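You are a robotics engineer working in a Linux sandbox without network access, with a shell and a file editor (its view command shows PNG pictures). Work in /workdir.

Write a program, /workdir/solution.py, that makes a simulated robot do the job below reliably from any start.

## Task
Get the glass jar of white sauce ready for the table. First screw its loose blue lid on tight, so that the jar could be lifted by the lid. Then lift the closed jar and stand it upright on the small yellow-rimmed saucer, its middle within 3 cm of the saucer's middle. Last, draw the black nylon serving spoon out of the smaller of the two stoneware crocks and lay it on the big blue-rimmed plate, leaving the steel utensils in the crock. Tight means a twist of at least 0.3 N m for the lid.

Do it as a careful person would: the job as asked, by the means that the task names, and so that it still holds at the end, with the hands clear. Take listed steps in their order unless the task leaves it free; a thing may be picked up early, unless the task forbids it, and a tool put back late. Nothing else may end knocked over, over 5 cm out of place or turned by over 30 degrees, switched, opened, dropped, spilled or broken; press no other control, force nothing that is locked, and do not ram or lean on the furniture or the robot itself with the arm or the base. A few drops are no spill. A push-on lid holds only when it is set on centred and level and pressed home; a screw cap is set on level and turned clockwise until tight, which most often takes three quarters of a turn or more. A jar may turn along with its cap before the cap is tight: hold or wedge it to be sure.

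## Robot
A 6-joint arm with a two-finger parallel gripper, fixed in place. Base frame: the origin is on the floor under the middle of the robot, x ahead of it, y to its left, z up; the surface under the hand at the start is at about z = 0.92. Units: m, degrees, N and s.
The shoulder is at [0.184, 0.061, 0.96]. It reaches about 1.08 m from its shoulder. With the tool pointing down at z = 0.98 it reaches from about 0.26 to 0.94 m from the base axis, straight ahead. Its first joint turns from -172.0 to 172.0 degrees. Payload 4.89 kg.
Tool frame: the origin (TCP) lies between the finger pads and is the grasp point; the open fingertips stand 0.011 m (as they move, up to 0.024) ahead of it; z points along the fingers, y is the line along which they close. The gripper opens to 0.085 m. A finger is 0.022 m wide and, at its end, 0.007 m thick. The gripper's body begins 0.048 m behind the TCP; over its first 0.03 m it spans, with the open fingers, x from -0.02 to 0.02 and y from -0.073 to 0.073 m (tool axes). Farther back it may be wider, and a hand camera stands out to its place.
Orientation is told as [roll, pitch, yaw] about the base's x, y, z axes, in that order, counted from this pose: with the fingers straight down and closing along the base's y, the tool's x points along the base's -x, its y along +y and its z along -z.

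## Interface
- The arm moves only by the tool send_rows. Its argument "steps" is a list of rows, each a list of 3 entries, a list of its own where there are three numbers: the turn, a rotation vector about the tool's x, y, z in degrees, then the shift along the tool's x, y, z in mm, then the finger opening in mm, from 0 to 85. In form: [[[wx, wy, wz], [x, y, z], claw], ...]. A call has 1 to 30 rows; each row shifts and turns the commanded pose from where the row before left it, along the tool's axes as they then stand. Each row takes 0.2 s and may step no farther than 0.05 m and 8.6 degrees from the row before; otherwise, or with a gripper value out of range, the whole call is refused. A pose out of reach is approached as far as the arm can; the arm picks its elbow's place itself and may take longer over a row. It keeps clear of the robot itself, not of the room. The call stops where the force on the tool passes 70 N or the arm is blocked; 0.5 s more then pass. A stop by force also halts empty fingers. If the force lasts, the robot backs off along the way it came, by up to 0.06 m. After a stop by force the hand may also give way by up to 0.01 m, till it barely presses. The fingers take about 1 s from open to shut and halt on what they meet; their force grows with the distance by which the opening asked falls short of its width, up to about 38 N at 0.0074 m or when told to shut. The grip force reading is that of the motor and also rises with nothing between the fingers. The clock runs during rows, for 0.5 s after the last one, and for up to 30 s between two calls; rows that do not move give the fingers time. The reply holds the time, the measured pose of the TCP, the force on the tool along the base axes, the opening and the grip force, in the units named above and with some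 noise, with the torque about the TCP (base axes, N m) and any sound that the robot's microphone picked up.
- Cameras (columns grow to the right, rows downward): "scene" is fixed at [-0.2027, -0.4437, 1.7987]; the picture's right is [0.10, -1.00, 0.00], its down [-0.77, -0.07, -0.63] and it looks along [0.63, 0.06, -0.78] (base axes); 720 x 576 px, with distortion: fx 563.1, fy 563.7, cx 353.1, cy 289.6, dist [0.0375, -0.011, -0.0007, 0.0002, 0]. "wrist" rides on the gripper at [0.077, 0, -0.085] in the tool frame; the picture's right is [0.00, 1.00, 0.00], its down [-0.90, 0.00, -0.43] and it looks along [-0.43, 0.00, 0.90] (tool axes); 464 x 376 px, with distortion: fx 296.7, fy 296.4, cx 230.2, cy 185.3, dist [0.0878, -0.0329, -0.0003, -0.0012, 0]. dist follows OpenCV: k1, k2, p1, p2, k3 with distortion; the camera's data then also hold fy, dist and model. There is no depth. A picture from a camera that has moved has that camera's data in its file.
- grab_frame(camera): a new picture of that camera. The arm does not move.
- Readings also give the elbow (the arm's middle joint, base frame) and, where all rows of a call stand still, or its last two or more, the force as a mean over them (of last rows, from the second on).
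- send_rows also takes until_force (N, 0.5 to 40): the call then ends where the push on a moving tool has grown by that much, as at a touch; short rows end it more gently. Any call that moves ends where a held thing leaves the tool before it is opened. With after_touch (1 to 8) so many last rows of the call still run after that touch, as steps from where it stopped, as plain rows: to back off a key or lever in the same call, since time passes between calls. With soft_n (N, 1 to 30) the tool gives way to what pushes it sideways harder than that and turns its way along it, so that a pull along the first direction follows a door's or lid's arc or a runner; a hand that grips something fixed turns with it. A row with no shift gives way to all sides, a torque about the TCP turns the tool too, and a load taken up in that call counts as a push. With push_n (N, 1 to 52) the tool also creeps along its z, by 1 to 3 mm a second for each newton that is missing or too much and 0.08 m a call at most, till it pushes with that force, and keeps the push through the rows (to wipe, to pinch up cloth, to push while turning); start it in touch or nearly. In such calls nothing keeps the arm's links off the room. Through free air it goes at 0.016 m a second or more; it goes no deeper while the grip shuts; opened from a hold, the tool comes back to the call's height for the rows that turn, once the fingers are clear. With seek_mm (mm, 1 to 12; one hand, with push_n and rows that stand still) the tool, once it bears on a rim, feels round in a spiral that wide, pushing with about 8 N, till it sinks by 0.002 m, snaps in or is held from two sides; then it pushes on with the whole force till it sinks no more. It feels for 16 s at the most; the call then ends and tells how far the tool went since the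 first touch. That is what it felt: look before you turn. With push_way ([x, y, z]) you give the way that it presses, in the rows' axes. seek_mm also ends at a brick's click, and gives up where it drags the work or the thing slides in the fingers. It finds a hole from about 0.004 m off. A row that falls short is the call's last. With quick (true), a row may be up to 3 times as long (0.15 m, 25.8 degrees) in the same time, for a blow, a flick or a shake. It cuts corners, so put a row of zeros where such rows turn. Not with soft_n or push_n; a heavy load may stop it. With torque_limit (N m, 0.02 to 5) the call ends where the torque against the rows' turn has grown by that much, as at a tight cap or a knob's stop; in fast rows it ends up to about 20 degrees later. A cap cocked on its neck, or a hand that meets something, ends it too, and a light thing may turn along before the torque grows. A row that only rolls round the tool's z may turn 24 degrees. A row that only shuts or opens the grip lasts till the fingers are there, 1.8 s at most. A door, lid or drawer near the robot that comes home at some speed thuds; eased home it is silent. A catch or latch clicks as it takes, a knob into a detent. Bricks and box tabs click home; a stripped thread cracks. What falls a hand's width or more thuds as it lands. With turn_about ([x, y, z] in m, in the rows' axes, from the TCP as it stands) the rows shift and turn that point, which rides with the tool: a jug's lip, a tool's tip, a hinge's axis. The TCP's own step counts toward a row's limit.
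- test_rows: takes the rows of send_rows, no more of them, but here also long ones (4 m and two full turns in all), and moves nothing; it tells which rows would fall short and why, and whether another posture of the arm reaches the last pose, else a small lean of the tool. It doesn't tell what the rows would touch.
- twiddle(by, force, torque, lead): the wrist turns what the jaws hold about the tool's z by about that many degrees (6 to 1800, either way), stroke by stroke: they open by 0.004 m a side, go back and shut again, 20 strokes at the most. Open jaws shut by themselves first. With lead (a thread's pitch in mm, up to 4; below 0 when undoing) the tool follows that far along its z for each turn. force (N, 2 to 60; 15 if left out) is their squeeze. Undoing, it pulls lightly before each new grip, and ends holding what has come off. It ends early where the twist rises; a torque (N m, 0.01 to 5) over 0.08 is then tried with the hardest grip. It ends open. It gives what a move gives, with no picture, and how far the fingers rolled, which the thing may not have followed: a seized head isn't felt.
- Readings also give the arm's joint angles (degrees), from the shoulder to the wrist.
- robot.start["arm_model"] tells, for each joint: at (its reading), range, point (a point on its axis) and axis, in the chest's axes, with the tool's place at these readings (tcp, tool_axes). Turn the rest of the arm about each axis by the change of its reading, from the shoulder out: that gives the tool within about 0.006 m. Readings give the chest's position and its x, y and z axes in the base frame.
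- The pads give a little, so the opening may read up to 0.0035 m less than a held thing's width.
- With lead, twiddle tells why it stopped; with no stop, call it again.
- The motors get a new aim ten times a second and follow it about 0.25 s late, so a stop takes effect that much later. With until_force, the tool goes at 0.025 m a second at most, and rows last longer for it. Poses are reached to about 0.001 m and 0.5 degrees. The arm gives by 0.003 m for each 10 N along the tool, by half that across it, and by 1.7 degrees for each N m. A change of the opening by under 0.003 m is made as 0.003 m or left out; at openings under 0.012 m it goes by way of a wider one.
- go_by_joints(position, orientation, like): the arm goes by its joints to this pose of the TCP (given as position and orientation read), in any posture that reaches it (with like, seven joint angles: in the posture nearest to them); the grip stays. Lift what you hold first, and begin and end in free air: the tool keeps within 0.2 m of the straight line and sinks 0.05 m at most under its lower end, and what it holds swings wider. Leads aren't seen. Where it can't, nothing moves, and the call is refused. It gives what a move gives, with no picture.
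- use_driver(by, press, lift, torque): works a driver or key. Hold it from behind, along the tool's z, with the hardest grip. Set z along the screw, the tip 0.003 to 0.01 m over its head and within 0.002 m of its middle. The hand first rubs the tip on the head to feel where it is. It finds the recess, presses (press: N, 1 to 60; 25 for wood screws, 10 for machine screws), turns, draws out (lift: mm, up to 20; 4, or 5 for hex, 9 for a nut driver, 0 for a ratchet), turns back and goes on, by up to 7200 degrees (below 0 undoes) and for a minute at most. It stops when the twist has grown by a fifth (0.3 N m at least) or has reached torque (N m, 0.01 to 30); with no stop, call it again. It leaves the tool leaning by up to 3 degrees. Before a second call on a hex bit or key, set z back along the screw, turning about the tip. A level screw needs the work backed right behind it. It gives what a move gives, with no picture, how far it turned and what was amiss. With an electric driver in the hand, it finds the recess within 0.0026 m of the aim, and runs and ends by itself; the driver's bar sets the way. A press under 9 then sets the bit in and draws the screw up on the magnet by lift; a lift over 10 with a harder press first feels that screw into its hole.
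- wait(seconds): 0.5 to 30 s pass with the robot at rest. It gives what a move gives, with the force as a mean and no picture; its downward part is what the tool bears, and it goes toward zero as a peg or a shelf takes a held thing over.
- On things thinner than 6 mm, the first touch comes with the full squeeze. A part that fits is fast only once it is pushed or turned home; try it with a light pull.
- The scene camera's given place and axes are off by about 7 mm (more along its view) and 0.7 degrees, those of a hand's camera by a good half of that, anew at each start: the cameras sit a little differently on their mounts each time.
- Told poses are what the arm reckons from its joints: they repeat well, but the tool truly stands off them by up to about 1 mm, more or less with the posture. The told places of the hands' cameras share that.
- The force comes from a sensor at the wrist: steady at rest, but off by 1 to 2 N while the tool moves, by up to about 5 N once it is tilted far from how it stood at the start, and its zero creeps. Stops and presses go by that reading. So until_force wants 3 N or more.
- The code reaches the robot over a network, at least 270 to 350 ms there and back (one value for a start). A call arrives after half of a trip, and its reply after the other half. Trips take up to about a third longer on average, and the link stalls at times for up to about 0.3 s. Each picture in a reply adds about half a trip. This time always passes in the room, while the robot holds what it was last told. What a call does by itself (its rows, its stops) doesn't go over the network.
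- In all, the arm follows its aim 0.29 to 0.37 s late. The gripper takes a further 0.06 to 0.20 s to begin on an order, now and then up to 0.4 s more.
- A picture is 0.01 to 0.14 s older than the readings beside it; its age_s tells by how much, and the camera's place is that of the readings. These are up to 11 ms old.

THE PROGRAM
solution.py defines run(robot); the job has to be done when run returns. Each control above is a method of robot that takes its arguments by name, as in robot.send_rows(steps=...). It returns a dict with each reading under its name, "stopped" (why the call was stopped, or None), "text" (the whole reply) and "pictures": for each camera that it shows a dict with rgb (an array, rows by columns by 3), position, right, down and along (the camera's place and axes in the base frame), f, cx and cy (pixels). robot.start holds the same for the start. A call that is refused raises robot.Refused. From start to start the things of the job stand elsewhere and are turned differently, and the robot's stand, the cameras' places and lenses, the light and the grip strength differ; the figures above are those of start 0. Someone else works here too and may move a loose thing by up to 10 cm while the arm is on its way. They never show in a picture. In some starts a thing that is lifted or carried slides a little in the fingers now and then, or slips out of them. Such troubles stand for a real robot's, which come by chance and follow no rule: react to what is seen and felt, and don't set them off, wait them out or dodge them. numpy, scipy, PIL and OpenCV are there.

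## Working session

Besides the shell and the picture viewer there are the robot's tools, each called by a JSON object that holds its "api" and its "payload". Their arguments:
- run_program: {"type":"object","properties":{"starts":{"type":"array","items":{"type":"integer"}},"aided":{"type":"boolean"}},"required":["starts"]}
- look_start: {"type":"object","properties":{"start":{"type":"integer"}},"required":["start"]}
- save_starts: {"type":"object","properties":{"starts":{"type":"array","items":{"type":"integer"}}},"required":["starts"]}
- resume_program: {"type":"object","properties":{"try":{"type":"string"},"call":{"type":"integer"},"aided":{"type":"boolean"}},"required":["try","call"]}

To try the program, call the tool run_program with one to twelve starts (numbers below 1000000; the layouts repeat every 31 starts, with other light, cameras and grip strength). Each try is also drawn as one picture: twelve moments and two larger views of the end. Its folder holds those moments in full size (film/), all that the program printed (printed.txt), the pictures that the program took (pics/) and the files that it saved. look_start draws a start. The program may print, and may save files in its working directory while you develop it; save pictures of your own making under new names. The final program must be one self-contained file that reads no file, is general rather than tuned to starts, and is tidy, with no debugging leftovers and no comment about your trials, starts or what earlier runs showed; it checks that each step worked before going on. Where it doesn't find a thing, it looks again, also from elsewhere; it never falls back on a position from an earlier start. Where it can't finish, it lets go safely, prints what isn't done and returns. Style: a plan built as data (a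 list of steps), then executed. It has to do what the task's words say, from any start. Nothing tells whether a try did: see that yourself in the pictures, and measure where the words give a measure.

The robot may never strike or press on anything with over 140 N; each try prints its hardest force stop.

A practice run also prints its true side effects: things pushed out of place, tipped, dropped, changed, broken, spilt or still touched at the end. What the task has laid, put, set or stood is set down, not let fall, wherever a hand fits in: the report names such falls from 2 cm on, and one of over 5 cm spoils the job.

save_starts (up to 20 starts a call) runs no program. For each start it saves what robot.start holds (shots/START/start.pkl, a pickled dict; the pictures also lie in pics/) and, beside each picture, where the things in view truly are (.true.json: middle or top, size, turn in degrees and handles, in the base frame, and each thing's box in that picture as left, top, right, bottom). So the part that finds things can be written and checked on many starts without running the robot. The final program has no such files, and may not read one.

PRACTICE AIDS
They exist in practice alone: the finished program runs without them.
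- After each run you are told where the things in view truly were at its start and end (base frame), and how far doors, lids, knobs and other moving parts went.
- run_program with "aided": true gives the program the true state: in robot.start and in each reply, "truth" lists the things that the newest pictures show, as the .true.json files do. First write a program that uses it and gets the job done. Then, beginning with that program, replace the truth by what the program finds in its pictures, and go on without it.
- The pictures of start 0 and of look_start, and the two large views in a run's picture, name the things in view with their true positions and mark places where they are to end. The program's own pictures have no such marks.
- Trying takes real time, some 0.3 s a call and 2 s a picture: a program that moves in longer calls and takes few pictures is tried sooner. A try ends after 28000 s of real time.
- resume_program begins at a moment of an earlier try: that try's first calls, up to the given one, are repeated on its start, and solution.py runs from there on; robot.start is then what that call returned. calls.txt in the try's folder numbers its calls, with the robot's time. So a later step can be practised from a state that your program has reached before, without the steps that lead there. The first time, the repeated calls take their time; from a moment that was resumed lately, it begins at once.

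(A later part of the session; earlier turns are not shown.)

```bash
cd /workdir && cat src/a_head.py && cat src/c_job.py
```

```text
"""Screw the lid on the sauce jar, stand the jar on the saucer, lay the black spoon on the plate.

All lengths are in metres and all angles in degrees, in the robot's base frame unless a name says
otherwise. The job is the list PLAN at the end of the file; run() works through it.
"""
from collections import Counter, namedtuple
from contextlib import suppress
from copy import copy

import cv2
import numpy as np
from scipy.fft import fft2, ifft2
from scipy.ndimage import gaussian_filter, grey_closing, map_coordinates
from scipy.optimize import least_squares
from scipy.spatial.distance import cdist
from scipy.spatial.transform import Rotation

# ---------------------------------------------------------------- the things and the hand

COUNTER_Z = 0.92
LID_RADIUS, LID_HEIGHT = 0.0303, 0.014
JAR_RADIUS, CLOSED_JAR_HEIGHT = 0.038, 0.162
LID_RESTING_HEIGHT = 0.164              # top of a lid that sits on the neck, not yet screwed down
LID_PERCHED_HEIGHT = 0.172              # and of one that stands on the neck's rim, off centre
PLATE_FLOOR = 0.010
SPOON_LENGTH, SPOON_MIDDLE = 0.338, 0.125       # its middle lies this far from the middle of its bowl
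BOWL_HALF = np.array([0.044, 0.0265, 0.0045])   # half length, width and thickness of the spoon's bowl
SHAFT_END, SHAFT_HALF, GRIP_HALF = 0.177, 0.0045, 0.0085        # its handle widens this far from the bowl
NECK = 0.055                            # the spoon is held this far from the middle of its bowl
SMALL_CROCK_HEIGHT, CROCK_FLOOR_RADIUS = 0.191, 0.052
WALL_GAP = 0.085                        # the crocks' middles stand at least this far before the wall
COUNTER_DEPTH = 0.58                    # and the counter reaches at least this far out from it
MUGS_Z, MUGS_DEPTH = COUNTER_Z + 0.47, 0.13     # mugs hang on that wall from this height on

# The room that each thing takes up, as upright cylinders: (part, radius, bottom, top).
BULK = {
    "jar": [("jar", JAR_RADIUS, 0, 0.17)],
    "saucer": [("saucer", 0.07, 0, 0.019)],
    "plate": [("plate", 0.125, 0, 0.024)],
    "crock": [("crock", 0.068, 0, 0.195), ("utensils", 0.09, 0.19, 0.25), ("utensils", 0.12, 0.25, 0.32)],
    "big crock": [("big crock", 0.082, 0, 0.21), ("utensils", 0.12, 0.21, 0.35)],
}

OPEN, SHUT = 85, 0                      # finger openings, mm
FINGER_HALF = 0.011                     # half a finger's width
PALM = 0.0475                           # the open hand bears on a lid this far behind the TCP
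CAMERA_PLACE = np.array([0.077, 0.0, -0.085])
CAMERA_AXES = np.column_stack([[0, 1, 0], [-0.9035, 0, -0.4287], [-0.4287, 0, 0.9035]])
WORK_POSTURE = [-45, -5, 0, 80, 75, 90, 0]      # elbow up, wrist down, roll in mid range
TRAVEL_Z = COUNTER_Z + 0.210            # the hand and a held lid pass over the jar at this height
HIGH_Z = COUNTER_Z + 0.39               # and over the utensils in the crocks at this one

TIGHT = 0.38                            # N m; the 0.3 that is asked for, with a margin
PALM_PUSH = 46                          # N; keeps the jar from turning along up to about 0.55 N m

UP = np.array([0.0, 0.0, 1.0])


class Setback(Exception):
    """A step did not work. `resume` names the step to go back to (default: the same one)."""

    def __init__(self, message, resume=None):
        super().__init__(message)
        self.resume = resume


class NoWay(Setback):
    """The arm cannot get there without coming too near to something."""


# ---------------------------------------------------------------- geometry

Pose = namedtuple("Pose", "p R")        # place of the TCP; the tool's axes as columns
TOOL_DOWN = np.diag([-1.0, 1.0, -1.0])


def unit(v):
    v = np.asarray(v, float)
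    return v / np.linalg.norm(v)


def turn(axis, degrees):
    return cv2.Rodrigues(unit(axis) * np.radians(degrees))[0]


def angle_between(R1, R2):
    return np.degrees(Rotation.from_matrix(R1.T @ R2).magnitude())


def at(xy, z):
    return np.array([xy[0], xy[1], z], float)


def heading(degrees):
    return np.array([np.cos(np.radians(degrees)), np.sin(np.radians(degrees)), 0.0])


def bearing(v):
    return np.degrees(np.arctan2(v[1], v[0]))


def wrapped(degrees):
    return (degrees + 180) % 360 - 180


def gap(a, b):
    """Level distance between two places."""
    return float(np.hypot(a[0] - b[0], a[1] - b[1]))


def basis(first, towards):
    """Right-handed axes: the first as given, the second as near to `towards` as it can be."""
    x = unit(first)
    y = unit(towards - x * (x @ towards))
    return np.column_stack([x, y, np.cross(x, y)])


def tool_axes(z, x_towards):
    return basis(z, x_towards)[:, [1, 2, 0]]


def down(side, lean=0):
    """Fingers down, with the hand's camera on the bearing `side`; a lean tips them towards that side."""
    return tool_axes(-UP, heading(side)) @ turn([0, 1, 0], lean)


def shifted(pose, shift):
    return Pose(pose.p + shift, pose.R)


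def camera_at(place, R):
    return Pose(place - R @ CAMERA_PLACE, R)


def camera_over(xy, z, side, lean=10, roll=0):
    """The hand's camera straight above a place; the lean brings that place well into its picture."""
    return camera_at(at(xy, z), down(side, lean) @ turn([1, 0, 0], roll))


def camera_facing(place, target):
    """The hand's camera aimed at a target, hanging under the hand."""
    along, lower, right = basis(target - place, UP).T
    axes = np.column_stack([-right, lower, along])
    return camera_at(place, Rotation.from_matrix(axes @ CAMERA_AXES.T).as_matrix())


def backed(pose, distance):
    return shifted(pose, -distance * pose.R[:, 2])


def at_height(pose, z):
    return Pose(at(pose.p, z), pose.R)


def raised(pose, z):
    return at_height(pose, max(pose.p[2], z))


def swung(pose, centre, R):
    return Pose(centre + R @ (pose.p - centre), R @ pose.R)


def line(start, goal, step=0.04, swing=8.0, long_way=False, around=None):
    """Poses on the way to the goal, each at most `step` and `swing` from the one before.

    The way is straight, or else an arc about the upright through the place `around`.
    """
    sweep, centre = 0.0, start.p
    if around is not None:
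        sweep, centre = wrapped(bearing(goal.p - around) - bearing(start.p - around)), around
    goal = swung(goal, centre, turn(UP, -sweep))
    rotation = Rotation.from_matrix(start.R.T @ goal.R).as_rotvec()
    if long_way:
        rotation = rotation * (1 - 2 * np.pi / max(np.linalg.norm(rotation), 1e-6))
    shift = goal.p - start.p
    length = np.hypot(np.linalg.norm(shift), np.radians(sweep) * max(gap(start.p, centre), gap(goal.p, centre)))
    count = int(np.ceil(max(1, length / step, (np.degrees(np.linalg.norm(rotation)) + abs(sweep)) / swing)))
    return [swung(Pose(start.p + shift * t, start.R @ cv2.Rodrigues(rotation * t)[0]), centre, turn(UP, sweep * t))
            for t in np.arange(1, count + 1) / count]


def polyline(poses, **pace):
    return [pose for a, b in zip(poses, poses[1:]) for pose in line(a, b, **pace)]


def beads(a, b, count, radius):
    """Balls (x, y, z, radius) along a rod."""
    return np.column_stack([np.linspace(a, b, count), np.full(count, radius)])


def seen_from(frame, pose):
    return Pose(frame.R.T @ (pose.p - frame.p), frame.R.T @ pose.R)


def placed(balls, pose):
    return np.column_stack([balls[:, :3] @ pose.R.T + pose.p, balls[:, 3]])


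# ---------------------------------------------------------------- the arm

def fingertips(opening):
    """How far the fingertips stand ahead of the TCP at this opening (m)."""
    return float(np.interp(opening, [0, 0.02, 0.042, 0.06, 0.07, 0.085],
                           [0.024, 0.024, 0.022, 0.0187, 0.016, 0.011]))


def hand_balls(opening):
    """The two fingers (three each), the hand's body and its camera (the last two) as balls in the tool frame."""
    half = opening / 2
    finger = [(0, half + 0.004, 0.008, 0.012), (0, half + 0.012, -0.025, 0.018),
              (0, 0.04 + 0.3 * half, -0.065, 0.022)]
    body = [(0, 0, -0.09, 0.04), (0, 0, -0.14, 0.045), (0, 0, -0.19, 0.045),
            (0.082, 0, -0.097, 0.028), (0.06, 0, -0.118, 0.02)]
    return np.array(finger + [(x, -y, z, r) for x, y, z, r in finger] + body)


class Linkage:
    """The arm's kinematics, to foresee reach, joint limits and where the links will be."""

    def __init__(self, start):
        model = start["arm_model"]
        origin, axes = np.array(start["chest position"]), np.array(start["chest axes"]).T
        self.zero = np.array(model["at"])
        self.low, self.high = np.array(model["range"]).T
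        self.points = np.array(model["point"]) @ axes.T + origin
        self.axes = np.array(model["axis"]) @ axes.T
        self.tool = Pose(axes @ model["tcp"] + origin, axes @ np.array(model["tool_axes"]).T)
        self.foot = at(self.points[0], 0)

    def forward(self, joints):
        """The tool's pose, and a point and the direction of each joint's axis."""
        R, t, points, axes = np.eye(3), np.zeros(3), [], []
        for point, axis, angle in zip(self.points, self.axes, np.radians(joints - self.zero)):
            points.append(R @ point + t)
            axes.append(R @ axis)
            Q = cv2.Rodrigues(axes[-1] * angle)[0]
            R, t = Q @ R, Q @ (t - points[-1]) + points[-1]
        return Pose(R @ self.tool.p + t, R @ self.tool.R), np.array(points), np.array(axes)

    def play(self, joints):
        """How far the joints are from their ends, and the wrist from flipping over (degrees)."""
        ends = np.minimum(joints - self.low, self.high - joints)[self.high > self.low]
        return min(ends.min(), 80 - abs(joints[5] - 90))

    def inverse(self, pose, joints):
        """Joint angles for the pose, near the given ones; None where it is out of reach."""
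        joints = np.array(joints, float)
        for _ in range(40):
            now, points, axes = self.forward(joints)
            error = np.r_[pose.p - now.p, 0.3 * Rotation.from_matrix(pose.R @ now.R.T).as_rotvec()]
            if np.linalg.norm(error) < 1e-3:
                return joints if self.play(joints) > 0 else None
            J = np.vstack([np.cross(axes, now.p - points).T, 0.3 * axes.T])
            change = J.T @ np.linalg.solve(J @ J.T + 1e-4 * np.eye(6), error)
            joints += np.degrees(change) / max(1.0, np.abs(change).max() / 0.3)
        return None

    def balls(self, joints):
        """The column and long links, and the wrist, as balls."""
        _, points, axes = self.forward(np.array(joints, float))
        shoulder, elbow, wrist1, wrist2, wrist3 = points[2:]
        across = axes[1]
        links = np.vstack([beads(points[0] - 0.15 * UP, points[0], 3, 0.08),
                           beads(shoulder, elbow, 9, 0.062),
                           beads(elbow - 0.13 * across, wrist1, 9, 0.05)])
        wrist = np.vstack([beads(wrist1 - 0.02 * across, wrist2, 4, 0.05), beads(wrist2, wrist3, 3, 0.05)])
        return links, wrist


class Arm:
    """Sends poses to the robot as rows and keeps track of the commanded pose and the readings."""

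    def __init__(self, robot):
        self.robot = robot
        self.linkage = Linkage(robot.start)
        self.reading = robot.start
        self.aim = self.pose
        self.opening = round(min(OPEN, 1000 * self.width))

    @property
    def pose(self):
        R = Rotation.from_euler("xyz", self.reading["orientation"], degrees=True).as_matrix()
        return Pose(np.array(self.reading["position"]), R @ TOOL_DOWN)

    @property
    def joints(self):
        return np.array(self.reading["joint angles"])

    @property
    def width(self):
        return self.reading["gripper_width"]

    @property
    def twist(self):
        """The torque against a clockwise turn of the downward tool (N m)."""
        return self.reading["ft_torque"][2]

    def _call(self, rows, aim, **options):
        self.reading = self.robot.send_rows(steps=rows, **options)
        pose = self.pose
        stopped = self.reading["stopped"]
        give = 0.002 + 0.0004 * np.linalg.norm(self.reading["force"])
        near = np.linalg.norm(pose.p - aim.p) < give and not stopped and "push_n" not in options
        self.aim = Pose(aim.p if near else pose.p, aim.R if angle_between(aim.R, pose.R) < 0.9 else pose.R)
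        if stopped and "left the tool" in stopped and self.opening == SHUT:
            raise Setback("the held thing slipped out of the fingers")
        return stopped

    def _rows(self, poses):
        return [[Rotation.from_matrix(last.R.T @ pose.R).as_rotvec(degrees=True).tolist(),
                 (1000 * last.R.T @ (pose.p - last.p)).tolist(), self.opening]
                for last, pose in zip([self.aim] + poses, poses)]

    def can_follow(self, poses):
        """Whether the robot finds these poses within reach and clear of its own body."""
        some = [poses[k] for k in np.linspace(0, len(poses) - 1, min(len(poses), 30)).round().astype(int)]
        return "row" not in str(self.robot.test_rows(steps=self._rows(some)).get("would fall short"))

    def send(self, poses, **options):
        """Go through the poses; gives the reason where the robot stopped short of the last."""
        for first in range(0, len(poses), 30):
            some = poses[first:first + 30]
            stopped = self._call(self._rows(some), some[-1], **options)
            if stopped:
                return stopped
        return None

    def follow(self, poses):
        stopped = self.send(poses)
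        if stopped or np.linalg.norm(self.pose.p - poses[-1].p) > 0.008:
            raise Setback(f"the arm did not get where it was sent ({stopped or 'it fell short'})")

    def go(self, goal, **pace):
        self.follow(line(self.aim, goal, **pace))

    def feel(self, shift, force, step=0.003):
        """Move by at most `shift` until something pushes back; tells whether it did."""
        return bool(self.send(line(self.aim, shifted(self.aim, shift), step), until_force=force))

    def press(self, push, degrees=0.0, rows=6, **options):
        """Push along the tool's z while rolling round it (clockwise, seen from above)."""
        aim = Pose(self.aim.p, self.aim.R @ turn(UP, degrees))
        return self._call([[[0, 0, degrees / rows], [0, 0, 0], self.opening]] * rows, aim, push_n=push, **options)

    def fingers(self, opening):
        self.opening = opening
        self._call([[[0, 0, 0], [0, 0, 0], opening]], self.aim)

    def burden(self):
        """The weight that the resting tool bears (N)."""
        self.reading = self.robot.wait(seconds=1.0)
        return -self.reading["force"][2]

    def change_posture(self, goal, joints):
        angles = Rotation.from_matrix(goal.R @ TOOL_DOWN).as_euler("xyz", degrees=True)
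        self.reading = self.robot.go_by_joints(position=goal.p.tolist(), orientation=angles.tolist(),
                                               like=[float(j) for j in joints])
        self.aim = self.pose




# ---------------------------------------------------------------- moving about the room

SPARE = 0.03                            # a way that keeps this clear of everything is good enough
< truncated lines 366-807 >
...   grasp = at(job.places["jar"], COUNTER_Z + LID_RESTING_HEIGHT + 0.007)
    reach_round_lid(job, [[Pose(grasp, down(side))] for side in job.sides(grasp)])
    if lift_by_lid(job, grasp[2]):
        raise Setback("the lid is stuck askew on the jar")
    set_lid_aside(job)


def screw_lid_tight(job):
    """Bear on the lid with the palm, which pins the jar to the counter, and turn until it is tight."""
    arm, turned = job.arm, 0
    palm_z = COUNTER_Z + CLOSED_JAR_HEIGHT - PALM

    def strokes(jar):
        plans = [[Pose(at(jar, palm_z), down(side - nudge * NUDGE)) for nudge in range(nudges + 1)]
                 for nudges in STROKES for side in job.sides(jar)]
        return [plan + [raised(plan[-1], TRAVEL_Z)] for plan in plans]

    while turned < MOST_TURNING:
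        sight_loose_lid(job)
        nudges = len(reach_round_lid(job, strokes(job.places["jar"]))) - 2
        if not arm.feel((palm_z - 0.008 - arm.aim.p[2]) * UP, force=5) or arm.pose.p[2] > palm_z + 0.02:
            raise Setback("the palm did not come to lie on the lid")
        rest, twists = arm.twist, [0.0]
        askew = arm.pose.p[2] > palm_z + 0.006 or arm.press(PALM_PUSH)
        while not askew and len(twists) <= nudges and min(twists[-2:]) < TIGHT:
            askew = arm.press(PALM_PUSH, NUDGE, rows=3)
            twists.append(arm.twist - rest)
        arm.press(2)
        job.rise()
        if askew:
            take_lid_off(job)
            raise Setback("the lid sat askew", resume=have_lid_top_up)
        if min(twists[-2:]) >= TIGHT:
            return
        turned += nudges * NUDGE
    raise Setback(f"the lid takes no more than {max(twists):.2f} N m")


def over_saucer(job, hand, place, yaw=0):
    """The hand's pose once it has been swung round the robot's foot to that place."""
    sweep = bearing(place - job.foot) - bearing(hand.p - job.foot)
    return Pose(at(place, hand.p[2]), turn(UP, sweep + yaw) @ hand.R)


def lift_jar(job):
    job.sight_from_above("saucer", SAUCER, within=0.03)
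    job.sight_from_above("jar", LID_ON_JAR, within=0.006)
    grasp = at(job.places["jar"], COUNTER_Z + CLOSED_JAR_HEIGHT - 0.004)
    lifts = [Pose(grasp + JAR_LIFT * UP, down(side, lean)) for lean in (0, -15, -30) for side in job.sides(grasp)]
    reach_round_lid(job, [[Pose(grasp, lift.R), lift, over_saucer(job, lift, job.places["saucer"])] for lift in lifts])
    if not lift_by_lid(job, grasp[2]):
        set_lid_aside(job)
        raise Setback("the lid came off the jar", resume=have_lid_top_up)


def stand_jar_on_saucer(job):
    arm = job.arm
    job.sight("saucer", SAUCER, lambda place: [[over_saucer(job, arm.aim, place, yaw)] for yaw in YAWS],
              within=0.005, ignore=("jar", "saucer"))
    if not arm.feel(-(JAR_LIFT + 0.005) * UP, force=5, step=0.002):
        raise Setback("the jar did not meet the saucer")
    job.release()
    job.places["jar"] = at(arm.pose.p, 0)
    job.rise()


def check_jar(job):
    view = job.sight_from_above("jar", LID_ON_JAR, within=0.02)
    saucer = locate(SAUCER, [view], job.places["saucer"])
    if saucer is None or gap(saucer, job.places["jar"]) > 0.014:
        raise Setback("the jar is not in the middle of the saucer", resume=lift_jar)
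    job.places["saucer"] = saucer


def spoon_grasp(spoon, roll):
    """The hand's pose on the spoon's neck, leaning back towards the bowl; rolled by 0 or 180, on its flat sides."""
    axis, width, _ = (spoon.R @ turn([1, 0, 0], roll)).T
    R = tool_axes(np.cos(np.radians(35)) * width - np.sin(np.radians(35)) * axis, -axis)
    return Pose(spoon.p - (NECK + 0.01 * abs(heading(roll)[1])) * axis - 0.010 * R[:, 2], R)


def drawing(spoon, hand):
    """Poses that draw the spoon up along itself over the crock's rim, leaning it towards the hand."""
    axis = spoon.R[:, 0]
    to_rim = (spoon.p[2] - COUNTER_Z - SMALL_CROCK_HEIGHT) / axis[2]
    rim, inside = spoon.p - to_rim * axis, SPOON_LENGTH - BOWL_HALF[0] - to_rim
    pivot = np.cross(hand.R[:, 2], axis)
    return [swung(shifted(hand, share * (inside + 0.035) * axis), rim, turn(pivot, lean))
            for share, lean in ((0, 0), (0.25, 0), (0.5, 6), (0.75, 14), (1, 22))]


def hold_spoon(job, in_hand):
    job.grip("spoon", HANDLE_WIDTHS, placed(SPOON_LOAD, in_hand))
    job.spoon = in_hand


def look_into_crock(job):
    """Pictures of the small crock's utensils from the open side, and the black spoon among them."""
    crock, out = job.places["crock"], job.wall()[1]
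    away = np.sign(np.cross(out, crock - job.places["big crock"])[2])
    target, views = at(crock, COUNTER_Z + 0.265), []
    for angles in ((5, 30, 55), (-20, 70), (18, 42)):
        for angle in angles:
            way = heading(bearing(out) + away * angle)
            with suppress(Setback):
                job.approach([[camera_facing(target + far * way + 0.075 * UP, target)] for far in (0.32, 0.37)])
                views.append(job.camera.look())
        spoon = find_spoon(views, crock) if len(views) > 1 else None
        if spoon is not None:
            return views, spoon
        if job.spoon is not None:
            raise Setback("the spoon is no longer in the crock", resume=pick_up_fallen_spoon)
    job.survey({}, crocks_too=True)
    raise Setback("could not see the black spoon in the crock")


def reach_for_spoon(job, spoon):
    """Bring the hand before the spoon, if it can be from the room and along its flat sides; gives the roll.

    A spoon that has fallen back may lean next to another utensil: the hand then keeps to the way it came before.
    """
    def nearest(rolls, way):
        return sorted(rolls, key=lambda roll: -spoon_grasp(spoon, roll).R[:, 2] @ way)

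    if job.spoon is None:
        choices = [nearest(rolls, -job.wall()[1]) for rolls in ((0, 180), range(30, 360, 30))]
    else:
        choices = [[roll] for roll in nearest(range(0, 360, 15), job.taken_at.R[:, 2])[:5]]
    for rolls in choices:
        grasps = [spoon_grasp(spoon, roll) for roll in rolls]
        with suppress(Setback):
            return rolls[job.approach([[backed(grasp, 0.17)] + drawing(spoon, grasp) for grasp in grasps],
                                      ignore_there=("utensils", "crock"))]
    raise Setback("the hand cannot get at the spoon")


def close_in(arm, *poses):
    if arm.send(polyline([arm.aim, *poses], step=0.005, swing=3), until_force=5):
        raise Setback("the fingers met something on the way to the spoon")


def grip_spoon(job):
    arm = job.arm
    views, spoon = look_into_crock(job)
    arm.fingers(40)
    roll = reach_for_spoon(job, spoon)
    close_in(arm, backed(spoon_grasp(spoon, roll), 0.09))
    views.append(job.camera.look())
    spoon = refit_spoon(views, spoon)[1]
    if spoon_likeness(views[-1:], spoon.p[None], spoon.R[None], band=3.0)[0] < 0.3:
        raise Setback("the spoon does not stand between the fingers")
    grasp = spoon_grasp(spoon, roll)
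    close_in(arm, backed(grasp, 0.05), grasp)
    hold_spoon(job, seen_from(grasp, spoon))


def draw_spoon(job):
    arm, hand = job.arm, job.taken_at
    poses = drawing(Pose(hand.p + hand.R @ job.spoon.p, hand.R @ job.spoon.R), hand)
    arm.follow(polyline([arm.aim] + poses[1:], step=0.012))
    arm.go(shifted(arm.aim, 0.15 * job.wall()[1]), step=0.02)
    if arm.width < HANDLE_WIDTHS[0]:
        raise Setback("the spoon is no longer in the fingers")


def look_on_plate(job):
    view = job.sight_from_above("plate", PLATE, within=0.02)
    return find_spoon_on_plate(view, job.places["plate"])


def look_on_counter(job, near, height):
    job.approach([[camera_over(near + short * heading(side), COUNTER_Z + height, side, lean)]
                  for short, lean in ((0.13, 0), (0.25, -10)) for side in job.sides()])
    return find_spoon_on_counter(job.camera.look(), near, job.wall())


def along_spoon(spoon, from_bowl=SPOON_MIDDLE):
    """The place on the counter under the spoon's handle, so far from the middle of its bowl."""
    return at(spoon.p - from_bowl * spoon.R[:, 0], 0)


def search_counter(job):
    """Look over the counter before the crocks and round the plate, and more closely at each likely spot."""
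    crock, plate = job.places["crock"], job.places["plate"]
    before, along = crock + 0.2 * job.wall()[1], 0.2 * unit(job.places["big crock"] - crock)
    finds = [(0.0, None)]
    for near in (before, plate, before - along, before + along, before - 2 * along, plate - along):
        with suppress(Setback):
            finds.append(look_on_counter(job, along_spoon(look_on_counter(job, near, 0.46)[1]), 0.39))
        if finds[-1][0] > LYING_SURE:
            break
    score, spoon = max(finds, key=lambda find: find[0])
    if score < LYING_LIKELY:
        raise Setback("could not find the spoon", resume=grip_spoon)
    return spoon


def edge_grasp(spoon, from_bowl, end, lean):
    """The hand's pose on the handle of a lying spoon, with the fingertips' lower corners just over the counter."""
    R = down(bearing(end * spoon.R[:, 0]), lean)
    tips = at(along_spoon(spoon, from_bowl), COUNTER_Z + 0.001 + FINGER_HALF * abs(heading(lean)[1]))
    return Pose(tips - fingertips(0) * R[:, 2], R)


def pick_up_fallen_spoon(job):
    """A spoon that has slipped out of the fingers lies flat somewhere: take it from above, by its edges."""
    if job.held:
        return
    job.release()
    arm, spoon = job.arm, look_on_plate(job) or search_counter(job)
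    arm.fingers(36)
    grasps = [edge_grasp(spoon, from_bowl, end, lean)
              for lean in (0, 20, -20, 35) for from_bowl in (0.1, 0.07, 0.14, 0.2, 0.26) for end in (1, -1)]
    on_plate = gap(along_spoon(spoon, 0.1), job.places["plate"]) < BULK["plate"][0][1]
    job.approach([[shifted(grasp, 0.05 * UP), grasp] for grasp in grasps], ignore=("plate",) * on_plate)
    if arm.feel(-0.056 * UP, force=4):
        arm.go(shifted(arm.pose, 0.003 * UP))
    hold_spoon(job, seen_from(arm.pose, raised(spoon, arm.pose.p[2] - 0.02)))
    arm.go(shifted(arm.aim, 0.06 * UP), step=0.015)


def laying(job, plate, R):
    """The hand's pose, with these axes, that has the spoon's neck just past the plate's middle."""
    axis = job.spoon.R[:, 0]
    neck = at(plate + 0.042 * R @ axis, COUNTER_Z + PLATE_FLOOR + 0.02)
    return Pose(neck - R @ (job.spoon.p - NECK * axis), R)


def lay_spoon_on_plate(job):
    """A spoon that is held by its flat sides is laid aslant, so that it settles as the fingers open."""
    arm = job.arm
    outward = bearing(job.where("plate", PLATE) - job.foot)
    axes = [basis(heading(outward + offset) + 0.05 * UP, -UP) @ turn([1, 0, 0], roll) @ basis(job.spoon.R[:, 0], UP).T
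            for offset in YAWS for roll in ((25, -25) if arm.width < 1.5 * SHAFT_HALF else (0,))]

    def stands(place):
        """From over the plate, wherever along its handle the spoon is held."""
        lays = [laying(job, place, R) for R in axes]
        return [[Pose(at(place + min(1, 0.06 / gap(lay.p, place)) * (lay.p - place), lay.p[2] + 0.12), lay.R),
                 shifted(lay, 0.08 * UP), lay, backed(lay, 0.08)] for lay in lays]

    job.sight("plate", PLATE, stands, within=0.012, ignore=("plate",))
    arm.go(shifted(laying(job, job.places["plate"], arm.aim.R), 0.08 * UP), step=0.01)
    if not arm.feel(-0.09 * UP, force=3):
        raise Setback("the spoon did not meet the plate")
    job.release(14, 22, 32)
    arm.go(backed(arm.aim, 0.06), step=0.006)
    job.rise()
    job.release()


def check_spoon(job):
    spoon = look_on_plate(job)
    if spoon is None or gap(along_spoon(spoon), job.places["plate"]) > 0.08:
        raise Setback("the spoon does not lie on the plate", resume=pick_up_fallen_spoon)


# ---------------------------------------------------------------- the plan

# A step that needs something in the hand names the step that fetches it.
Step = namedtuple("Step", "task action fetch", defaults=[None])

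PLAN = [
    Step("find the things", look_around),
    Step("calibrate the hand's camera", calibrate_camera),
    Step("have the lid lie top up", have_lid_top_up),
    Step("pick up the lid", pick_up_lid, fetch=have_lid_top_up),
    Step("set the lid on the jar", set_lid_on_jar, fetch=have_lid_top_up),
    Step("screw the lid tight", screw_lid_tight),
    Step("lift the jar", lift_jar),
    Step("stand the jar on the saucer", stand_jar_on_saucer, fetch=lift_jar),
    Step("check the jar on the saucer", check_jar),
    Step("take hold of the black spoon", grip_spoon),
    Step("draw the spoon out of the crock", draw_spoon, fetch=grip_spoon),
    Step("have the spoon in the hand", pick_up_fallen_spoon),
    Step("lay the spoon on the plate", lay_spoon_on_plate, fetch=pick_up_fallen_spoon),
    Step("check the spoon on the plate", check_spoon),
]
TRIES = 4


def put_down(job):
    """Set what is held down where it was taken (the spoon: straight down), and let go."""
    arm = job.arm
    if job.held != "spoon":
        with suppress(Setback):
            job.approach([[shifted(job.taken_at, JAR_LIFT * UP)]], ignore=("jar", "saucer") * (job.held == "jar"))
    with suppress(Setback):
        arm.feel((COUNTER_Z - arm.aim.p[2]) * UP, force=5)
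    job.release()


def recover(job, let_go):
    """After a setback: notice an empty hand, let go if need be, and get clear of the work."""
    arm = job.arm
    if job.held:
        arm.fingers(SHUT)
        if arm.width < (HANDLE_WIDTHS if job.held == "spoon" else LID_WIDTHS)[0]:
            job.places[job.held] = at(arm.pose.p, 0)
            job.held, job.load = None, NO_LOAD
        elif let_go or job.held == "jar":
            put_down(job)
    if not job.held:
        upright = arm.aim.R[2, 2] < -0.9
        job.release(OPEN if upright else max(arm.opening, 40))
        if not upright:
            arm.send(line(arm.aim, backed(arm.aim, 0.1), step=0.02))
    job.rise()


def run(robot):
    job, setbacks, number = Job(robot), Counter(), 0
    actions = [step.action for step in PLAN]
    troubles = (Setback, robot.Refused, ValueError)     # the last: a fit to a picture that breaks down
    while number < len(PLAN):
        step = PLAN[number]
        try:
            step.action(job)
            number += 1
        except troubles as setback:
            print(f"{step.task}: {setback}")
            setbacks[step] += 1
            giving_up = setbacks[step] >= TRIES
            number = actions.index(getattr(setback, "resume", None) or step.action)
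            fetch = PLAN[number].fetch
            try:
                recover(job, let_go=giving_up or not fetch)
            except troubles as trouble:
                print(f"getting clear: {trouble}")
            if fetch and not job.held:
                number = actions.index(fetch)
            if giving_up:
                print("Not done: " + "; ".join(step.task for step in PLAN[number:]) + ".")
                return
    print("Done: the closed jar stands on the saucer and the black spoon lies on the plate.")
```

```bash
cd /workdir && sed -n 1,450p src/c_job.py
```

```text
# ---------------------------------------------------------------- moving about the room

SPARE = 0.03                            # a way that keeps this clear of everything is good enough
SLIGHT_RISK = 0.3                       # a less handy way has to be safer by this much
NO_LOAD = np.zeros((0, 4))
YAWS = sorted(range(-160, 181, 20), key=abs)

# Sweeps of the counter: how far out, how sure a find has to be, and each picture's bearing and lean.
SWEEPS = [(0.62, 0.6, [(28, -7), (0, -7), (-28, -7), (-12, -28), (12, -28)]),
          (0.62, 0.55, [(56, -7), (14, 10), (-14, 10), (-56, -7)]),
          (0.75, 0.38, [(offset, -7) for offset in (-70, -42, -14, 14, 42, 70)])]


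class Job:
    """What the steps share: the arm, the camera, where things were last seen and what is held."""

    def __init__(self, robot):
        self.arm = Arm(robot)
        self.camera = Camera(robot, self.arm)
        self.foot = self.arm.linkage.foot
        scene = robot.start["pictures"]["scene"]
        watched = scene["position"] + scene["along"] * (COUNTER_Z - scene["position"][2]) / scene["along"][2]
        self.work_bearing = bearing(watched - self.foot)
        self.places, self.lost, self.crock_views = {}, set(), []
        self.held, self.load, self.taken_at = None, NO_LOAD, None
        self.spoon = None               # the spoon's pose in the tool frame, once it has been taken

    def side(self):
        """The bearing on which the hand's camera stands now."""
        return bearing(self.arm.aim.R[:, 0])

    def sides(self, near=None):
        """Bearings for the hand's camera, the handiest first."""
        first = self.side() if near is None else bearing(self.foot - near)
        return [first + offset for offset in YAWS]

    def wall(self):
        """A place on the wall behind the crocks, and the way out from it."""
        crock = self.places["crock"]
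        out = unit(np.cross(UP, self.places["big crock"] - crock))
        out *= np.sign(out @ (self.foot - crock))
        return crock - WALL_GAP * out, out

    def room_gap(self, balls, ignore):
        """How near the balls come to the things in the room."""
        p, least = balls[:, :3], np.full(len(balls), np.inf)
        for name, place in self.places.items():
            for part, radius, bottom, top in BULK.get(name, ()):
                if part not in ignore:
                    aside = np.hypot(*(p - place)[:, :2].T) - radius
                    over = np.maximum(p[:, 2] - COUNTER_Z - top, COUNTER_Z + bottom - p[:, 2])
                    outside = np.hypot(np.maximum(aside, 0), np.maximum(over, 0))
                    least = np.minimum(least, outside + np.minimum(np.maximum(aside, over), 0))
        if "crock" in self.places and "big crock" in self.places:
            place, out = self.wall()
            before = (p - place) @ out
            least = np.minimum(least, np.minimum(before, np.maximum(before - MUGS_DEPTH, MUGS_Z - p[:, 2])))
        return np.min(least - balls[:, 3])

    def free_round(self, place):
        """How far the counter is bare round a place on it."""
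        wall, out = self.wall()
        return min(self.room_gap(np.array([[*at(place, COUNTER_Z + 0.005), 0]]), ()),
                   COUNTER_DEPTH - (place - wall) @ out)

    def room(self, pose, joints, ignore):
        """The least gap that arm, hand and load keep at a pose; a joint near its end counts as a small gap."""
        links, wrist = self.arm.linkage.balls(joints)
        carried = placed(self.load, pose)
        hand = placed(hand_balls(self.arm.opening / 1000), pose)
        to_links = cdist(carried[:, :3], links[:, :3]) - carried[:, 3:] - links[:, 3]
        to_counter = np.min(np.vstack([hand[6:], wrist]) @ [0, 0, 1, -1]) - COUNTER_Z
        return min(self.room_gap(np.vstack([hand, wrist, links, carried]), ignore), to_links.min(initial=np.inf),
                   3 * to_counter, SPARE * self.arm.linkage.play(joints) / 12)

    def risk(self, poses, joints, ignore, limit, least_room=0.0):
        """How much the poses eat into the spare room (counted up to the limit), and the joints at the last."""
        total = 0.0
        for pose in poses:
            joints = self.arm.linkage.inverse(pose, joints)
            room = -np.inf if joints is None else self.room(pose, joints, ignore)
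            total += max(0.0, 1 - room / SPARE) ** 2
            if room < least_room or total >= limit:
                return np.inf, None
        return total, joints

    def routes(self, goal):
        """Ways to the goal: over the jar, high over the crocks, low under the robot's head, or direct.

        Where there is no room to turn the long spoon on the way, it goes over the goal first and turns there.
        """
        start, slow = self.arm.aim, dict(step=0.02, swing=5.0) if self.held else {}
        vias = [(raised(start, z), raised(goal, z)) for z in (TRAVEL_Z, TRAVEL_Z + 0.04, HIGH_Z)]
        vias += [(at_height(start, TRAVEL_Z), at_height(goal, TRAVEL_Z)), (start, goal)]
        for first, second in vias[-1:] if self.held == "jar" else vias:
            for long_way in (False, True):
                yield (line(start, first, **slow) + line(first, second, long_way=long_way, around=self.foot, **slow)
                       + line(second, goal, **slow))
        if self.held == "spoon":
            for first, second in vias[:3]:
                yield polyline([start, first, Pose(second.p, first.R), second, goal], **slow)

    def approach(self, options, ignore=(), ignore_there=()):
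        """Go to the first pose of the safest option (each a list of poses to come); gives its number."""
        arm, best, choice = self.arm, np.inf, None
        least_room = min(0.0, self.room(arm.aim, arm.joints, ignore) - 0.004)
        for number, poses in enumerate(options):
            work = polyline(poses)
            for route in self.routes(poses[0]):
                on_way, joints = self.risk(route, arm.joints, ignore, best, least_room)
                if joints is None:
                    continue
                there, joints = self.risk(work, joints, ignore + ignore_there, best)
                if joints is None:
                    break
                if on_way + there < best and arm.can_follow(route + work):
                    best, choice = on_way + there - SLIGHT_RISK, (number, route)
                if best <= there:
                    break
            if best <= 0:
                break
        if choice is None:
            raise NoWay("there is no clear way for the arm")
        arm.follow(choice[1])
        return choice[0]

    def rise(self):
        """Straight up to the travelling height, or as far as the arm reaches."""
        arm = self.arm
        for _ in range(2):
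            way = line(arm.aim, raised(arm.aim, TRAVEL_Z), step=0.015)
            joints = [arm.linkage.inverse(pose, arm.joints) for pose in way]
            if not arm.send([pose for pose, q in zip(way, joints) if q is not None and arm.linkage.play(q) > 6]):
                break

    def grip(self, name, widths, load):
        """Shut the fingers and check that they have met a thing of the right width."""
        self.arm.fingers(SHUT)
        if not widths[0] < self.arm.width < widths[1]:
            raise Setback(f"the fingers did not get hold of the {name}")
        self.held, self.load, self.taken_at = name, load, self.arm.pose

    def release(self, *openings):
        for opening in openings or (OPEN,):
            self.arm.fingers(opening)
        self.held, self.load = None, NO_LOAD

    # ------------------------------------------------------------ looking for things

    def survey(self, shapes, crocks_too=False):
        """Sweep the counter with the hand's camera, ever wider, until all these things are found."""
        views, missing = [], dict(shapes)
        for reach, needed, stands in SWEEPS:
            for offset, lean in stands:
                spot = self.foot + reach * heading(self.work_bearing + offset)
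                with suppress(Setback):
                    self.approach([[camera_over(spot + 0.33 * heading(side), COUNTER_Z + 0.47, side, lean)]
                                   for side in self.sides(spot)[:9]])
                    views.append(self.camera.look(self.load))
            if crocks_too and not self.note_crocks(views):
                continue
            crocks_too, crocks = False, [self.places["crock"], self.places["big crock"]]
            for name, shape in list(missing.items()):
                place = find_thing(shape, views, self.foot, self.wall(), crocks, needed)
                if place is not None:
                    self.places[name] = place
                    del missing[name]
            if not missing:
                return
        raise Setback("could not find the " + ("crocks" if crocks_too else ", the ".join(missing)))

    def note_crocks(self, views):
        found = find_crocks(views, self.foot)
        if found:
            self.places.update(found)
            self.crock_views = views
        return bool(found)

    def where(self, name, shape):
        if name in self.lost:
            self.survey({name: shape})
            self.lost.remove(name)
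        return self.places[name]

    def sight(self, name, shape, stands, within=0.008, **planning):
        """Find a thing afresh from a stand over it; follow it, or look round, if it has been moved.

        `stands` gives the options for looking at a place. The result is the last picture.
        """
        offsets = [0.09 * heading(self.side() + angle) for angle in (180, 0, 90, 270)]
        place = self.where(name, shape)
        for _ in range(8):
            self.approach(stands(place), **planning)
            view = self.camera.look(self.load)
            found = locate(shape, [view], self.places[name])
            if found is not None:
                self.places[name] = found
                if gap(found, place) < within:
                    return view
                place = found
            elif offsets:
                place = self.places[name] + offsets.pop(0)
            else:
                break
        self.lost.add(name)
        raise Setback(f"the {name} is not where it was")

    def sight_from_above(self, name, shape, within):
        def stands(place):
            return [[camera_over(place + short * heading(side), COUNTER_Z + 0.34, side, lean)]
                    for short, lean in ((0, 10), (0.12, -10), (0.22, -20)) for side in self.sides()]

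        return self.sight(name, shape, stands, within)

    def confirm(self, name, shape):
        """A last look before the hand closes in: the thing has to be where it was. Gives picture and place."""
        view = self.camera.look(self.load)
        found = locate(shape, [view], self.places[name])
        if found is None or gap(found, self.places[name]) > 0.009:
            raise Setback(f"the {name} has been moved")
        return view, found


# ---------------------------------------------------------------- the steps

LID_WIDTHS, HANDLE_WIDTHS = (0.054, 0.066), (0.0012, 0.02)
LID_LOAD = np.array([[0, 0, 0.01, 0.033]])
JAR_LOAD = beads(-0.01 * UP, -0.115 * UP, 5, 0.042)
SPOON_LOAD = np.vstack([beads([-0.02, 0, 0], [0.02, 0, 0], 2, 0.027),
                        beads([-0.05, 0, 0], [BOWL_HALF[0] - SPOON_LENGTH, 0, 0], 12, 0.012)])
# The lid has about a millimetre of play on the neck: where it meets the rim, it is tried along a spiral.
SEEKING = [0.00075 * np.sqrt(k) * heading(137.5 * k) for k in range(18)]
NUDGE, STROKES = 15, (13, 8, 4)         # the lid is turned by nudges, so many in one go as there is room for
MOST_TURNING = 580
JAR_LIFT = 0.038


def look_around(job):
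    arm = job.arm
    job.release()
    if arm.linkage.inverse(arm.pose, arm.joints) is None or not 0 < arm.joints[3] < 180:
        way = job.work_bearing
        arm.change_posture(Pose(at(job.foot + 0.46 * heading(way), COUNTER_Z + 0.35), down(way + 180)),
                           [way - 17] + WORK_POSTURE[1:])
    job.survey({"plate": PLATE, "saucer": SAUCER, "jar": JAR, "lid": LID}, crocks_too=True)


def calibrate_camera(job):
    """Look at the lid from all round, which shows how the camera sits on the hand."""
    views = [job.sight_from_above("lid", LID, within=0.03)]
    lid = job.places["lid"]
    for offset, z, lean, roll in ((110, 0.36, 22, 14), (-110, 0.31, 14, -14)):
        job.approach([[camera_over(lid, COUNTER_Z + z, side + offset, lean, roll)] for side in job.sides(lid)])
        views.append(job.camera.look())
    job.approach([[Pose(at(lid, COUNTER_Z + 0.05), down(side))] for side in job.sides(lid)])
    views.append(job.camera.look())
    job.places["lid"] = job.camera.calibrate(views, lid)
    job.note_crocks(job.crock_views)


def dishes_under_lid(job):
    return tuple(name for name in ("plate", "saucer")
                 if gap(job.places["lid"], job.places[name]) < BULK[name][0][1] + LID_RADIUS - 0.005)


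def take_lid(job, leans=(0,)):
    """Take the lid from above, with the fingertips just clear of what it lies on."""
    arm, grasp_z = job.arm, COUNTER_Z + fingertips(2 * LID_RADIUS) + 0.002
    dishes = dishes_under_lid(job)

    def stands(place):
        return [[Pose(at(place, z), down(side, lean)) for z in (COUNTER_Z + 0.06, grasp_z)]
                for lean in leans for side in job.sides(place)]

    arm.fingers(76)
    job.sight("lid", LID, stands, within=0.01, ignore=dishes)
    arm.go(Pose(at(job.places["lid"], COUNTER_Z + 0.05), arm.aim.R))
    if arm.feel((grasp_z - arm.aim.p[2]) * UP, force=5):
        if arm.pose.p[2] > grasp_z + (0.025 if dishes else 0.004):
            raise Setback("the fingers came down on something")
        arm.go(shifted(arm.pose, 0.005 * UP))
    job.grip("lid", LID_WIDTHS, LID_LOAD)


def barest_spot(job):
    """Where the counter is barest, among the things of the job and well out from the wall."""
    wall, out = job.wall()
    spots = grid(np.mean([job.places[name] for name in ("plate", "saucer", "jar")], 0), 0.22, 0.02)
    return max(spots[(spots - wall) @ out > 0.33], key=job.free_round)


def set_lid_aside(job):
    arm, spot = job.arm, barest_spot(job)
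    job.approach([[Pose(at(spot, COUNTER_Z + 0.06), turn(UP, yaw) @ arm.aim.R)] for yaw in YAWS])
    arm.feel(-0.05 * UP, force=4)
    job.release(76)
    job.places["lid"] = spot
    job.rise()


def move_lid_into_open(job):
    arm, stand = job.arm, job.arm.aim
    take_lid(job, leans=(0, -15, -30, -45))
    arm.go(at_height(arm.aim, COUNTER_Z + 0.065), step=0.015)
    with suppress(NoWay):
        job.approach([[stand]], ignore=dishes_under_lid(job))
    set_lid_aside(job)


def lid_lies_open(job):
    """Touch the middle of the lid with the shut fingers: they go deeper if its hollow side is up."""
    arm, lid, top = job.arm, job.places["lid"], COUNTER_Z + LID_HEIGHT + fingertips(0)
    arm.fingers(4)
    job.approach([[Pose(at(lid, z), down(side)) for z in (top + 0.015, top - 0.007)] for side in job.sides(lid)])
    met = arm.feel(-0.022 * UP, force=3, step=0.002)
    arm.go(at_height(arm.aim, top + 0.02))
    job.release()
    if not met:
        job.confirm("lid", LID)
    return not met


def turn_lid_over(job):
    """Tip the lid onto its edge, then drag that edge over the counter so that it swivels on in the fingers."""
    arm, hold = job.arm, np.array([0.007, 0, 0.014])

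    def tipping(side, last_lean):
        way = [(0, 0.009, -40), (0, 0.05, -40), (0.02, 0.05, last_lean), (0.02, 0.03, last_lean),
               (0.005, 0.025, last_lean), (-0.02, 0.02, last_lean)]
        return [Pose(at(job.places["lid"] + ahead * heading(side), COUNTER_Z + z) - down(side, lean) @ hold,
                     down(side, lean)) for ahead, z, lean in way]

    plans = [tipping(side, lean) for lean in (65, 55) for side in job.sides()]
    poses = plans[job.approach([[shifted(plan[0], 0.05 * UP)] + plan for plan in plans])]
    job.confirm("lid", LID)
    arm.go(poses[0], step=0.008)
    job.grip("lid", LID_WIDTHS, LID_LOAD)
    arm.follow(polyline(poses, step=0.006, swing=6))
    job.release(72)
    job.rise()


def have_lid_top_up(job):
    """A lid that has fallen may lie on a dish, in a tight corner, or on its top."""
    for _ in range(6):
        job.sight_from_above("lid", LID, within=0.03)
        with suppress(NoWay):
            if not dishes_under_lid(job):
                if not lid_lies_open(job):
                    return
                if job.free_round(job.places["lid"]) > LID_RADIUS + 0.05:
                    turn_lid_over(job)
                    continue
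        move_lid_into_open(job)
    raise Setback("the lid does not lie top up on the counter")


def pick_up_lid(job):
    try:
        take_lid(job)
    except NoWay:
        move_lid_into_open(job)
        raise
    job.rise()


def set_lid_on_jar(job):
    """First touch the jar's rim off centre: the lid is seated once it goes well deeper than that."""
    arm, rim_z = job.arm, COUNTER_Z + LID_PERCHED_HEIGHT

    def stands(place):
        return [[camera_over(place, COUNTER_Z + 0.33, side), Pose(at(place, rim_z + 0.027), down(side)),
                 Pose(at(place, rim_z - 0.008), down(side))] for side in job.sides()]

    def held_at(view, depth=None):
        found = lid_in_hand(view, depth)
        if found is None:
            raise Setback("the lid does not show between the fingers", resume=have_lid_top_up)
        if found[2] < -0.008:
            raise Setback("the lid has slid far up the fingers", resume=have_lid_top_up)
        return found

    def over_jar(height):
        R = down(job.side())
        return Pose(at(job.places["jar"] - R @ hold, rim_z + height), R)

    def touch(height, aside):
        arm.follow(polyline([arm.aim, raised(arm.aim, rim_z + height), shifted(over_jar(height), aside)], step=0.01))
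        if not arm.feel((hold[2] - 0.015 - height) * UP, force=4, step=0.002):
            raise Setback("the lid did not meet the jar")
        return arm.pose.p[2] - rim_z

    job.sight("jar", JAR, stands, within=0.02, ignore=("jar",))
    hold = held_at(job.sight("jar", JAR_MOUTH, stands, within=0.004, ignore=("jar",)))
    arm.go(over_jar(0.034), step=0.02)
    job.confirm("jar", JAR)
    met = touch(0.022, 0.005 * arm.aim.R[:, 1])
    # The touch tells how deep the lid is held, unless it is held so high that a fingertip met the rim.
    by_fingertip = met < fingertips(2 * LID_RADIUS) - LID_HEIGHT + 0.0015
    hold = held_at(job.camera.look(), depth=None if by_fingertip else met)
    if not any(touch(met + 0.004, aside) < min(met, hold[2]) - 0.005 for aside in SEEKING):
        raise Setback("the lid does not go over the jar's neck", resume=have_lid_top_up)
    if gap(held_at(job.camera.look(), depth=hold[2]), hold) > 0.0028:
        raise Setback("the lid has slid in the fingers")
    job.release()
    job.places["lid"] = job.places["jar"]
    job.rise()


def sight_loose_lid(job):
    """Look for the lid on the jar, if need be all over the counter; failing that, for the jar without it."""
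    for _ in range(2):
        with suppress(Setback):
            return job.sight_from_above("jar", LID_ON_JAR, within=0.006)
    job.sight_from_above("jar", JAR, within=0.02)
    raise Setback("the lid is not on the jar", resume=have_lid_top_up)


def reach_round_lid(job, options):
    """Bring the open hand over the lid on the jar, ready for the best of the options; gives its poses."""
    jar, above = job.places["jar"], COUNTER_Z + LID_RESTING_HEIGHT + 0.03
    poses = options[job.approach([[at_height(plan[0], above)] + plan for plan in options], ignore=("jar", "saucer"))]
    seen = job.confirm("jar", LID_ON_JAR)[1]
    if gap(seen, jar) > 0.0025:
        job.places["jar"] = seen
        job.arm.go(shifted(job.arm.aim, seen - jar))
    return poses


def lift_by_lid(job, grasp_z):
    """Grip the lid on the jar and lift it; the weight tells whether the jar has come along."""
    arm = job.arm
    empty = arm.burden()
    if arm.feel((grasp_z - arm.aim.p[2]) * UP, force=6):
        raise Setback("the fingers came down on the lid")
    job.grip("jar", LID_WIDTHS, placed(JAR_LOAD, Pose(np.zeros(3), arm.aim.R.T)))
    arm.go(shifted(arm.aim, JAR_LIFT * UP), step=0.008)
    if arm.burden() - empty < 3:
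        job.held, job.load = "lid", LID_LOAD
    return job.held == "jar"


def take_lid_off(job):
    sight_loose_lid(job)
    grasp = at(job.places["jar"], COUNTER_Z + LID_RESTING_HEIGHT + 0.007)
    reach_round_lid(job, [[Pose(grasp, down(side))] for side in job.sides(grasp)])
    if lift_by_lid(job, grasp[2]):
        raise Setback("the lid is stuck askew on the jar")
```

```bash
cd /workdir && cat src/z_debug.py mk.sh lg.sh data.py; ls shots/338 shots/338/pics; cat t44.py | head -60
```

```text
# ---- development logging
import builtins, time as _time
def log(*a):
    with open('log.txt','a') as f: builtins.print(*a,file=f)
_skip=('time','position','orientation','force','ft_torque','gripper_width','grasp_force','joint angles','elbow','chest position','chest axes',"joints allow a turn about the tool's z of")
def _logged(name):
    f=getattr(Arm,name)
    def g(self,*a,**k):
        try: return f(self,*a,**k)
        finally:
            r=self.reading
            log('   ',name,{x:y for x,y in k.items()} if name=='_call' else '',len(a[0]) if name=='_call' else '','t',r['time'],'p',r['position'],'F',r['force'],'Tz',r['ft_torque'][2],'w',r['gripper_width'],r['grasp_force'],'j7',r['joint angles'][6],*[l[:130] for l in r['text'].split('\n') if l.split(':')[0] not in _skip and not l.startswith('mean force')])
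    setattr(Arm,name,g)
_logged('_call');_logged('burden');_logged('change_posture')
def _wrap(step):
    def g(job,**k):
        log('STEP',step.task);t=_time.process_time()
        try: return step.action(job,**k)
        except Exception as e:
            log('SETBACK',repr(e));raise
        finally: log('  cpu %.1f'%(_time.process_time()-t))
    g.__name__=step.action.__name__
    globals()[g.__name__]=g
    return g
_new={s.action:_wrap(s) for s in PLAN}
PLAN=[s._replace(action=_new[s.action],fetch=_new.get(s.fetch)) for s in PLAN]
_cf=Arm.can_follow
def _cf2(self,poses):
    r=_cf(self,poses)
    if not r: log('    test_rows says no')
    return r
Arm.can_follow=_cf2
_ap=Job.approach
def _ap2(self,options,**k):
    t=_time.process_time();n=_ap(self,options,**k);log('    approach option',n,'of',len(options),'cpu %.1f'%(_time.process_time()-t));return n
Job.approach=_ap2
_run=run
def run(robot):
    if 'scene' not in robot.start.get('pictures',{}):
        log('RESUMED',list(robot.start))
        r=robot.grab_frame(camera='scene');w=robot.wait(seconds=0.5)
        st=dict(robot.start);st.update(w);st['pictures']=r['pictures'];st['truth']=r.get('truth',[])
        robot.start=st
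    return _run(robot)
#!/bin/bash
# usage: mk.sh stub|debug|final
cd /workdir
case $1 in
 drop) cat src/a_head.py src/b_vision.py src/c_job.py src/z_debug.py src/z_eyes.py src/z_drop.py > solution.py;;
 askew) cat src/a_head.py src/b_vision.py src/c_job.py src/z_debug.py src/z_eyes.py src/z_askew.py > solution.py;;
 move) cat src/a_head.py src/b_vision.py src/c_job.py src/z_debug.py src/z_eyes.py src/z_move.py > solution.py;;
 jar) cat src/a_head.py src/b_vision.py src/c_job.py src/z_debug.py src/z_eyes.py src/z_jar.py > solution.py;;
 res) cat src/a_head.py src/b_vision.py src/c_job.py src/z_debug.py src/z_eyes.py src/z_res.py > solution.py;;
 debug) cat src/a_head.py src/b_vision.py src/c_job.py src/z_debug.py src/z_eyes.py > solution.py;;
 final) cat src/a_head.py src/b_vision.py src/c_job.py > solution.py;;
esac
python3 -c "import solution"
sed -E "s/stopped in row [0-9]*: the force on the tool changed.*/TOUCH/; s/_call //; s/np.float64//; s/\{\} //; s/jar of pasta sauce/jar/g" "$1" | grep -v "^  cpu" | cut -c1-${2:-170}
import json,glob,os,numpy as np
from geo import loadpic
def looks(run):
    out=[]
    pics=[(f,np.array(json.load(open(f.replace('.png','.json')))['position'])) for f in sorted(glob.glob(f'runs/{run}/pics/*_wrist.png')) if not os.path.basename(f).startswith('000')]
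    L=[json.loads(l) for l in open(f'runs/{run}/looks.jsonl')]
    assert len(L)==len(pics),(run,len(L),len(pics))
    for l,(f,p) in zip(L,pics):
        assert np.linalg.norm(p-l['pos'])<1e-3
        l['file']=f;l['run']=run;out.append(l)
    return out
RUNS=[os.path.basename(os.path.dirname(f)) for f in sorted(glob.glob('runs/01[56]*/looks.jsonl'))]
shots/338:
pics
start.pkl

shots/338/pics:
000_scene.json
000_scene.png
000_scene.true.json
000_wrist.json
000_wrist.png
000_wrist.true.json
import sys,glob,types,re,numpy as np
import importlib.util
src=open('src/a_head.py').read()+open('src/b_vision.py').read().replace("return spoon if overlap(spoon) > LIKELY else None","return overlap(spoon),dark.sum()")
S=types.ModuleType('S');exec(src,S.__dict__)
from data import looks
from geo import loadpic
o=[]
for d in sorted(glob.glob('runs/0[234]*/looks.jsonl')):
    run=d.split('/')[1]
    try: L=[l for l in looks(run) if 'check_spoon' in l['stack'] or 'look_on_plate' in l['stack']]
    except AssertionError: continue
    for l in L[-1:]:
        t=l['truth'];pl=S.at(t['dinner plate']['centre'],0)
        v=S.View(loadpic(l['file']),types.SimpleNamespace(mount=np.array(l['mount'])),S.Pose(np.array(l['p']),np.array(l['R'])),S.hand_balls(l['width'])[:-2])
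        r=S.find_spoon_on_plate(v,pl)
        if r: o.append((round(float(r[0]),2),int(r[1]),run,round(S.gap(t['serving spoon']['centre'],pl),2)))
o.sort();print(len(o),o[:14],np.percentile([x[0] for x in o],[10,50,90]))
```

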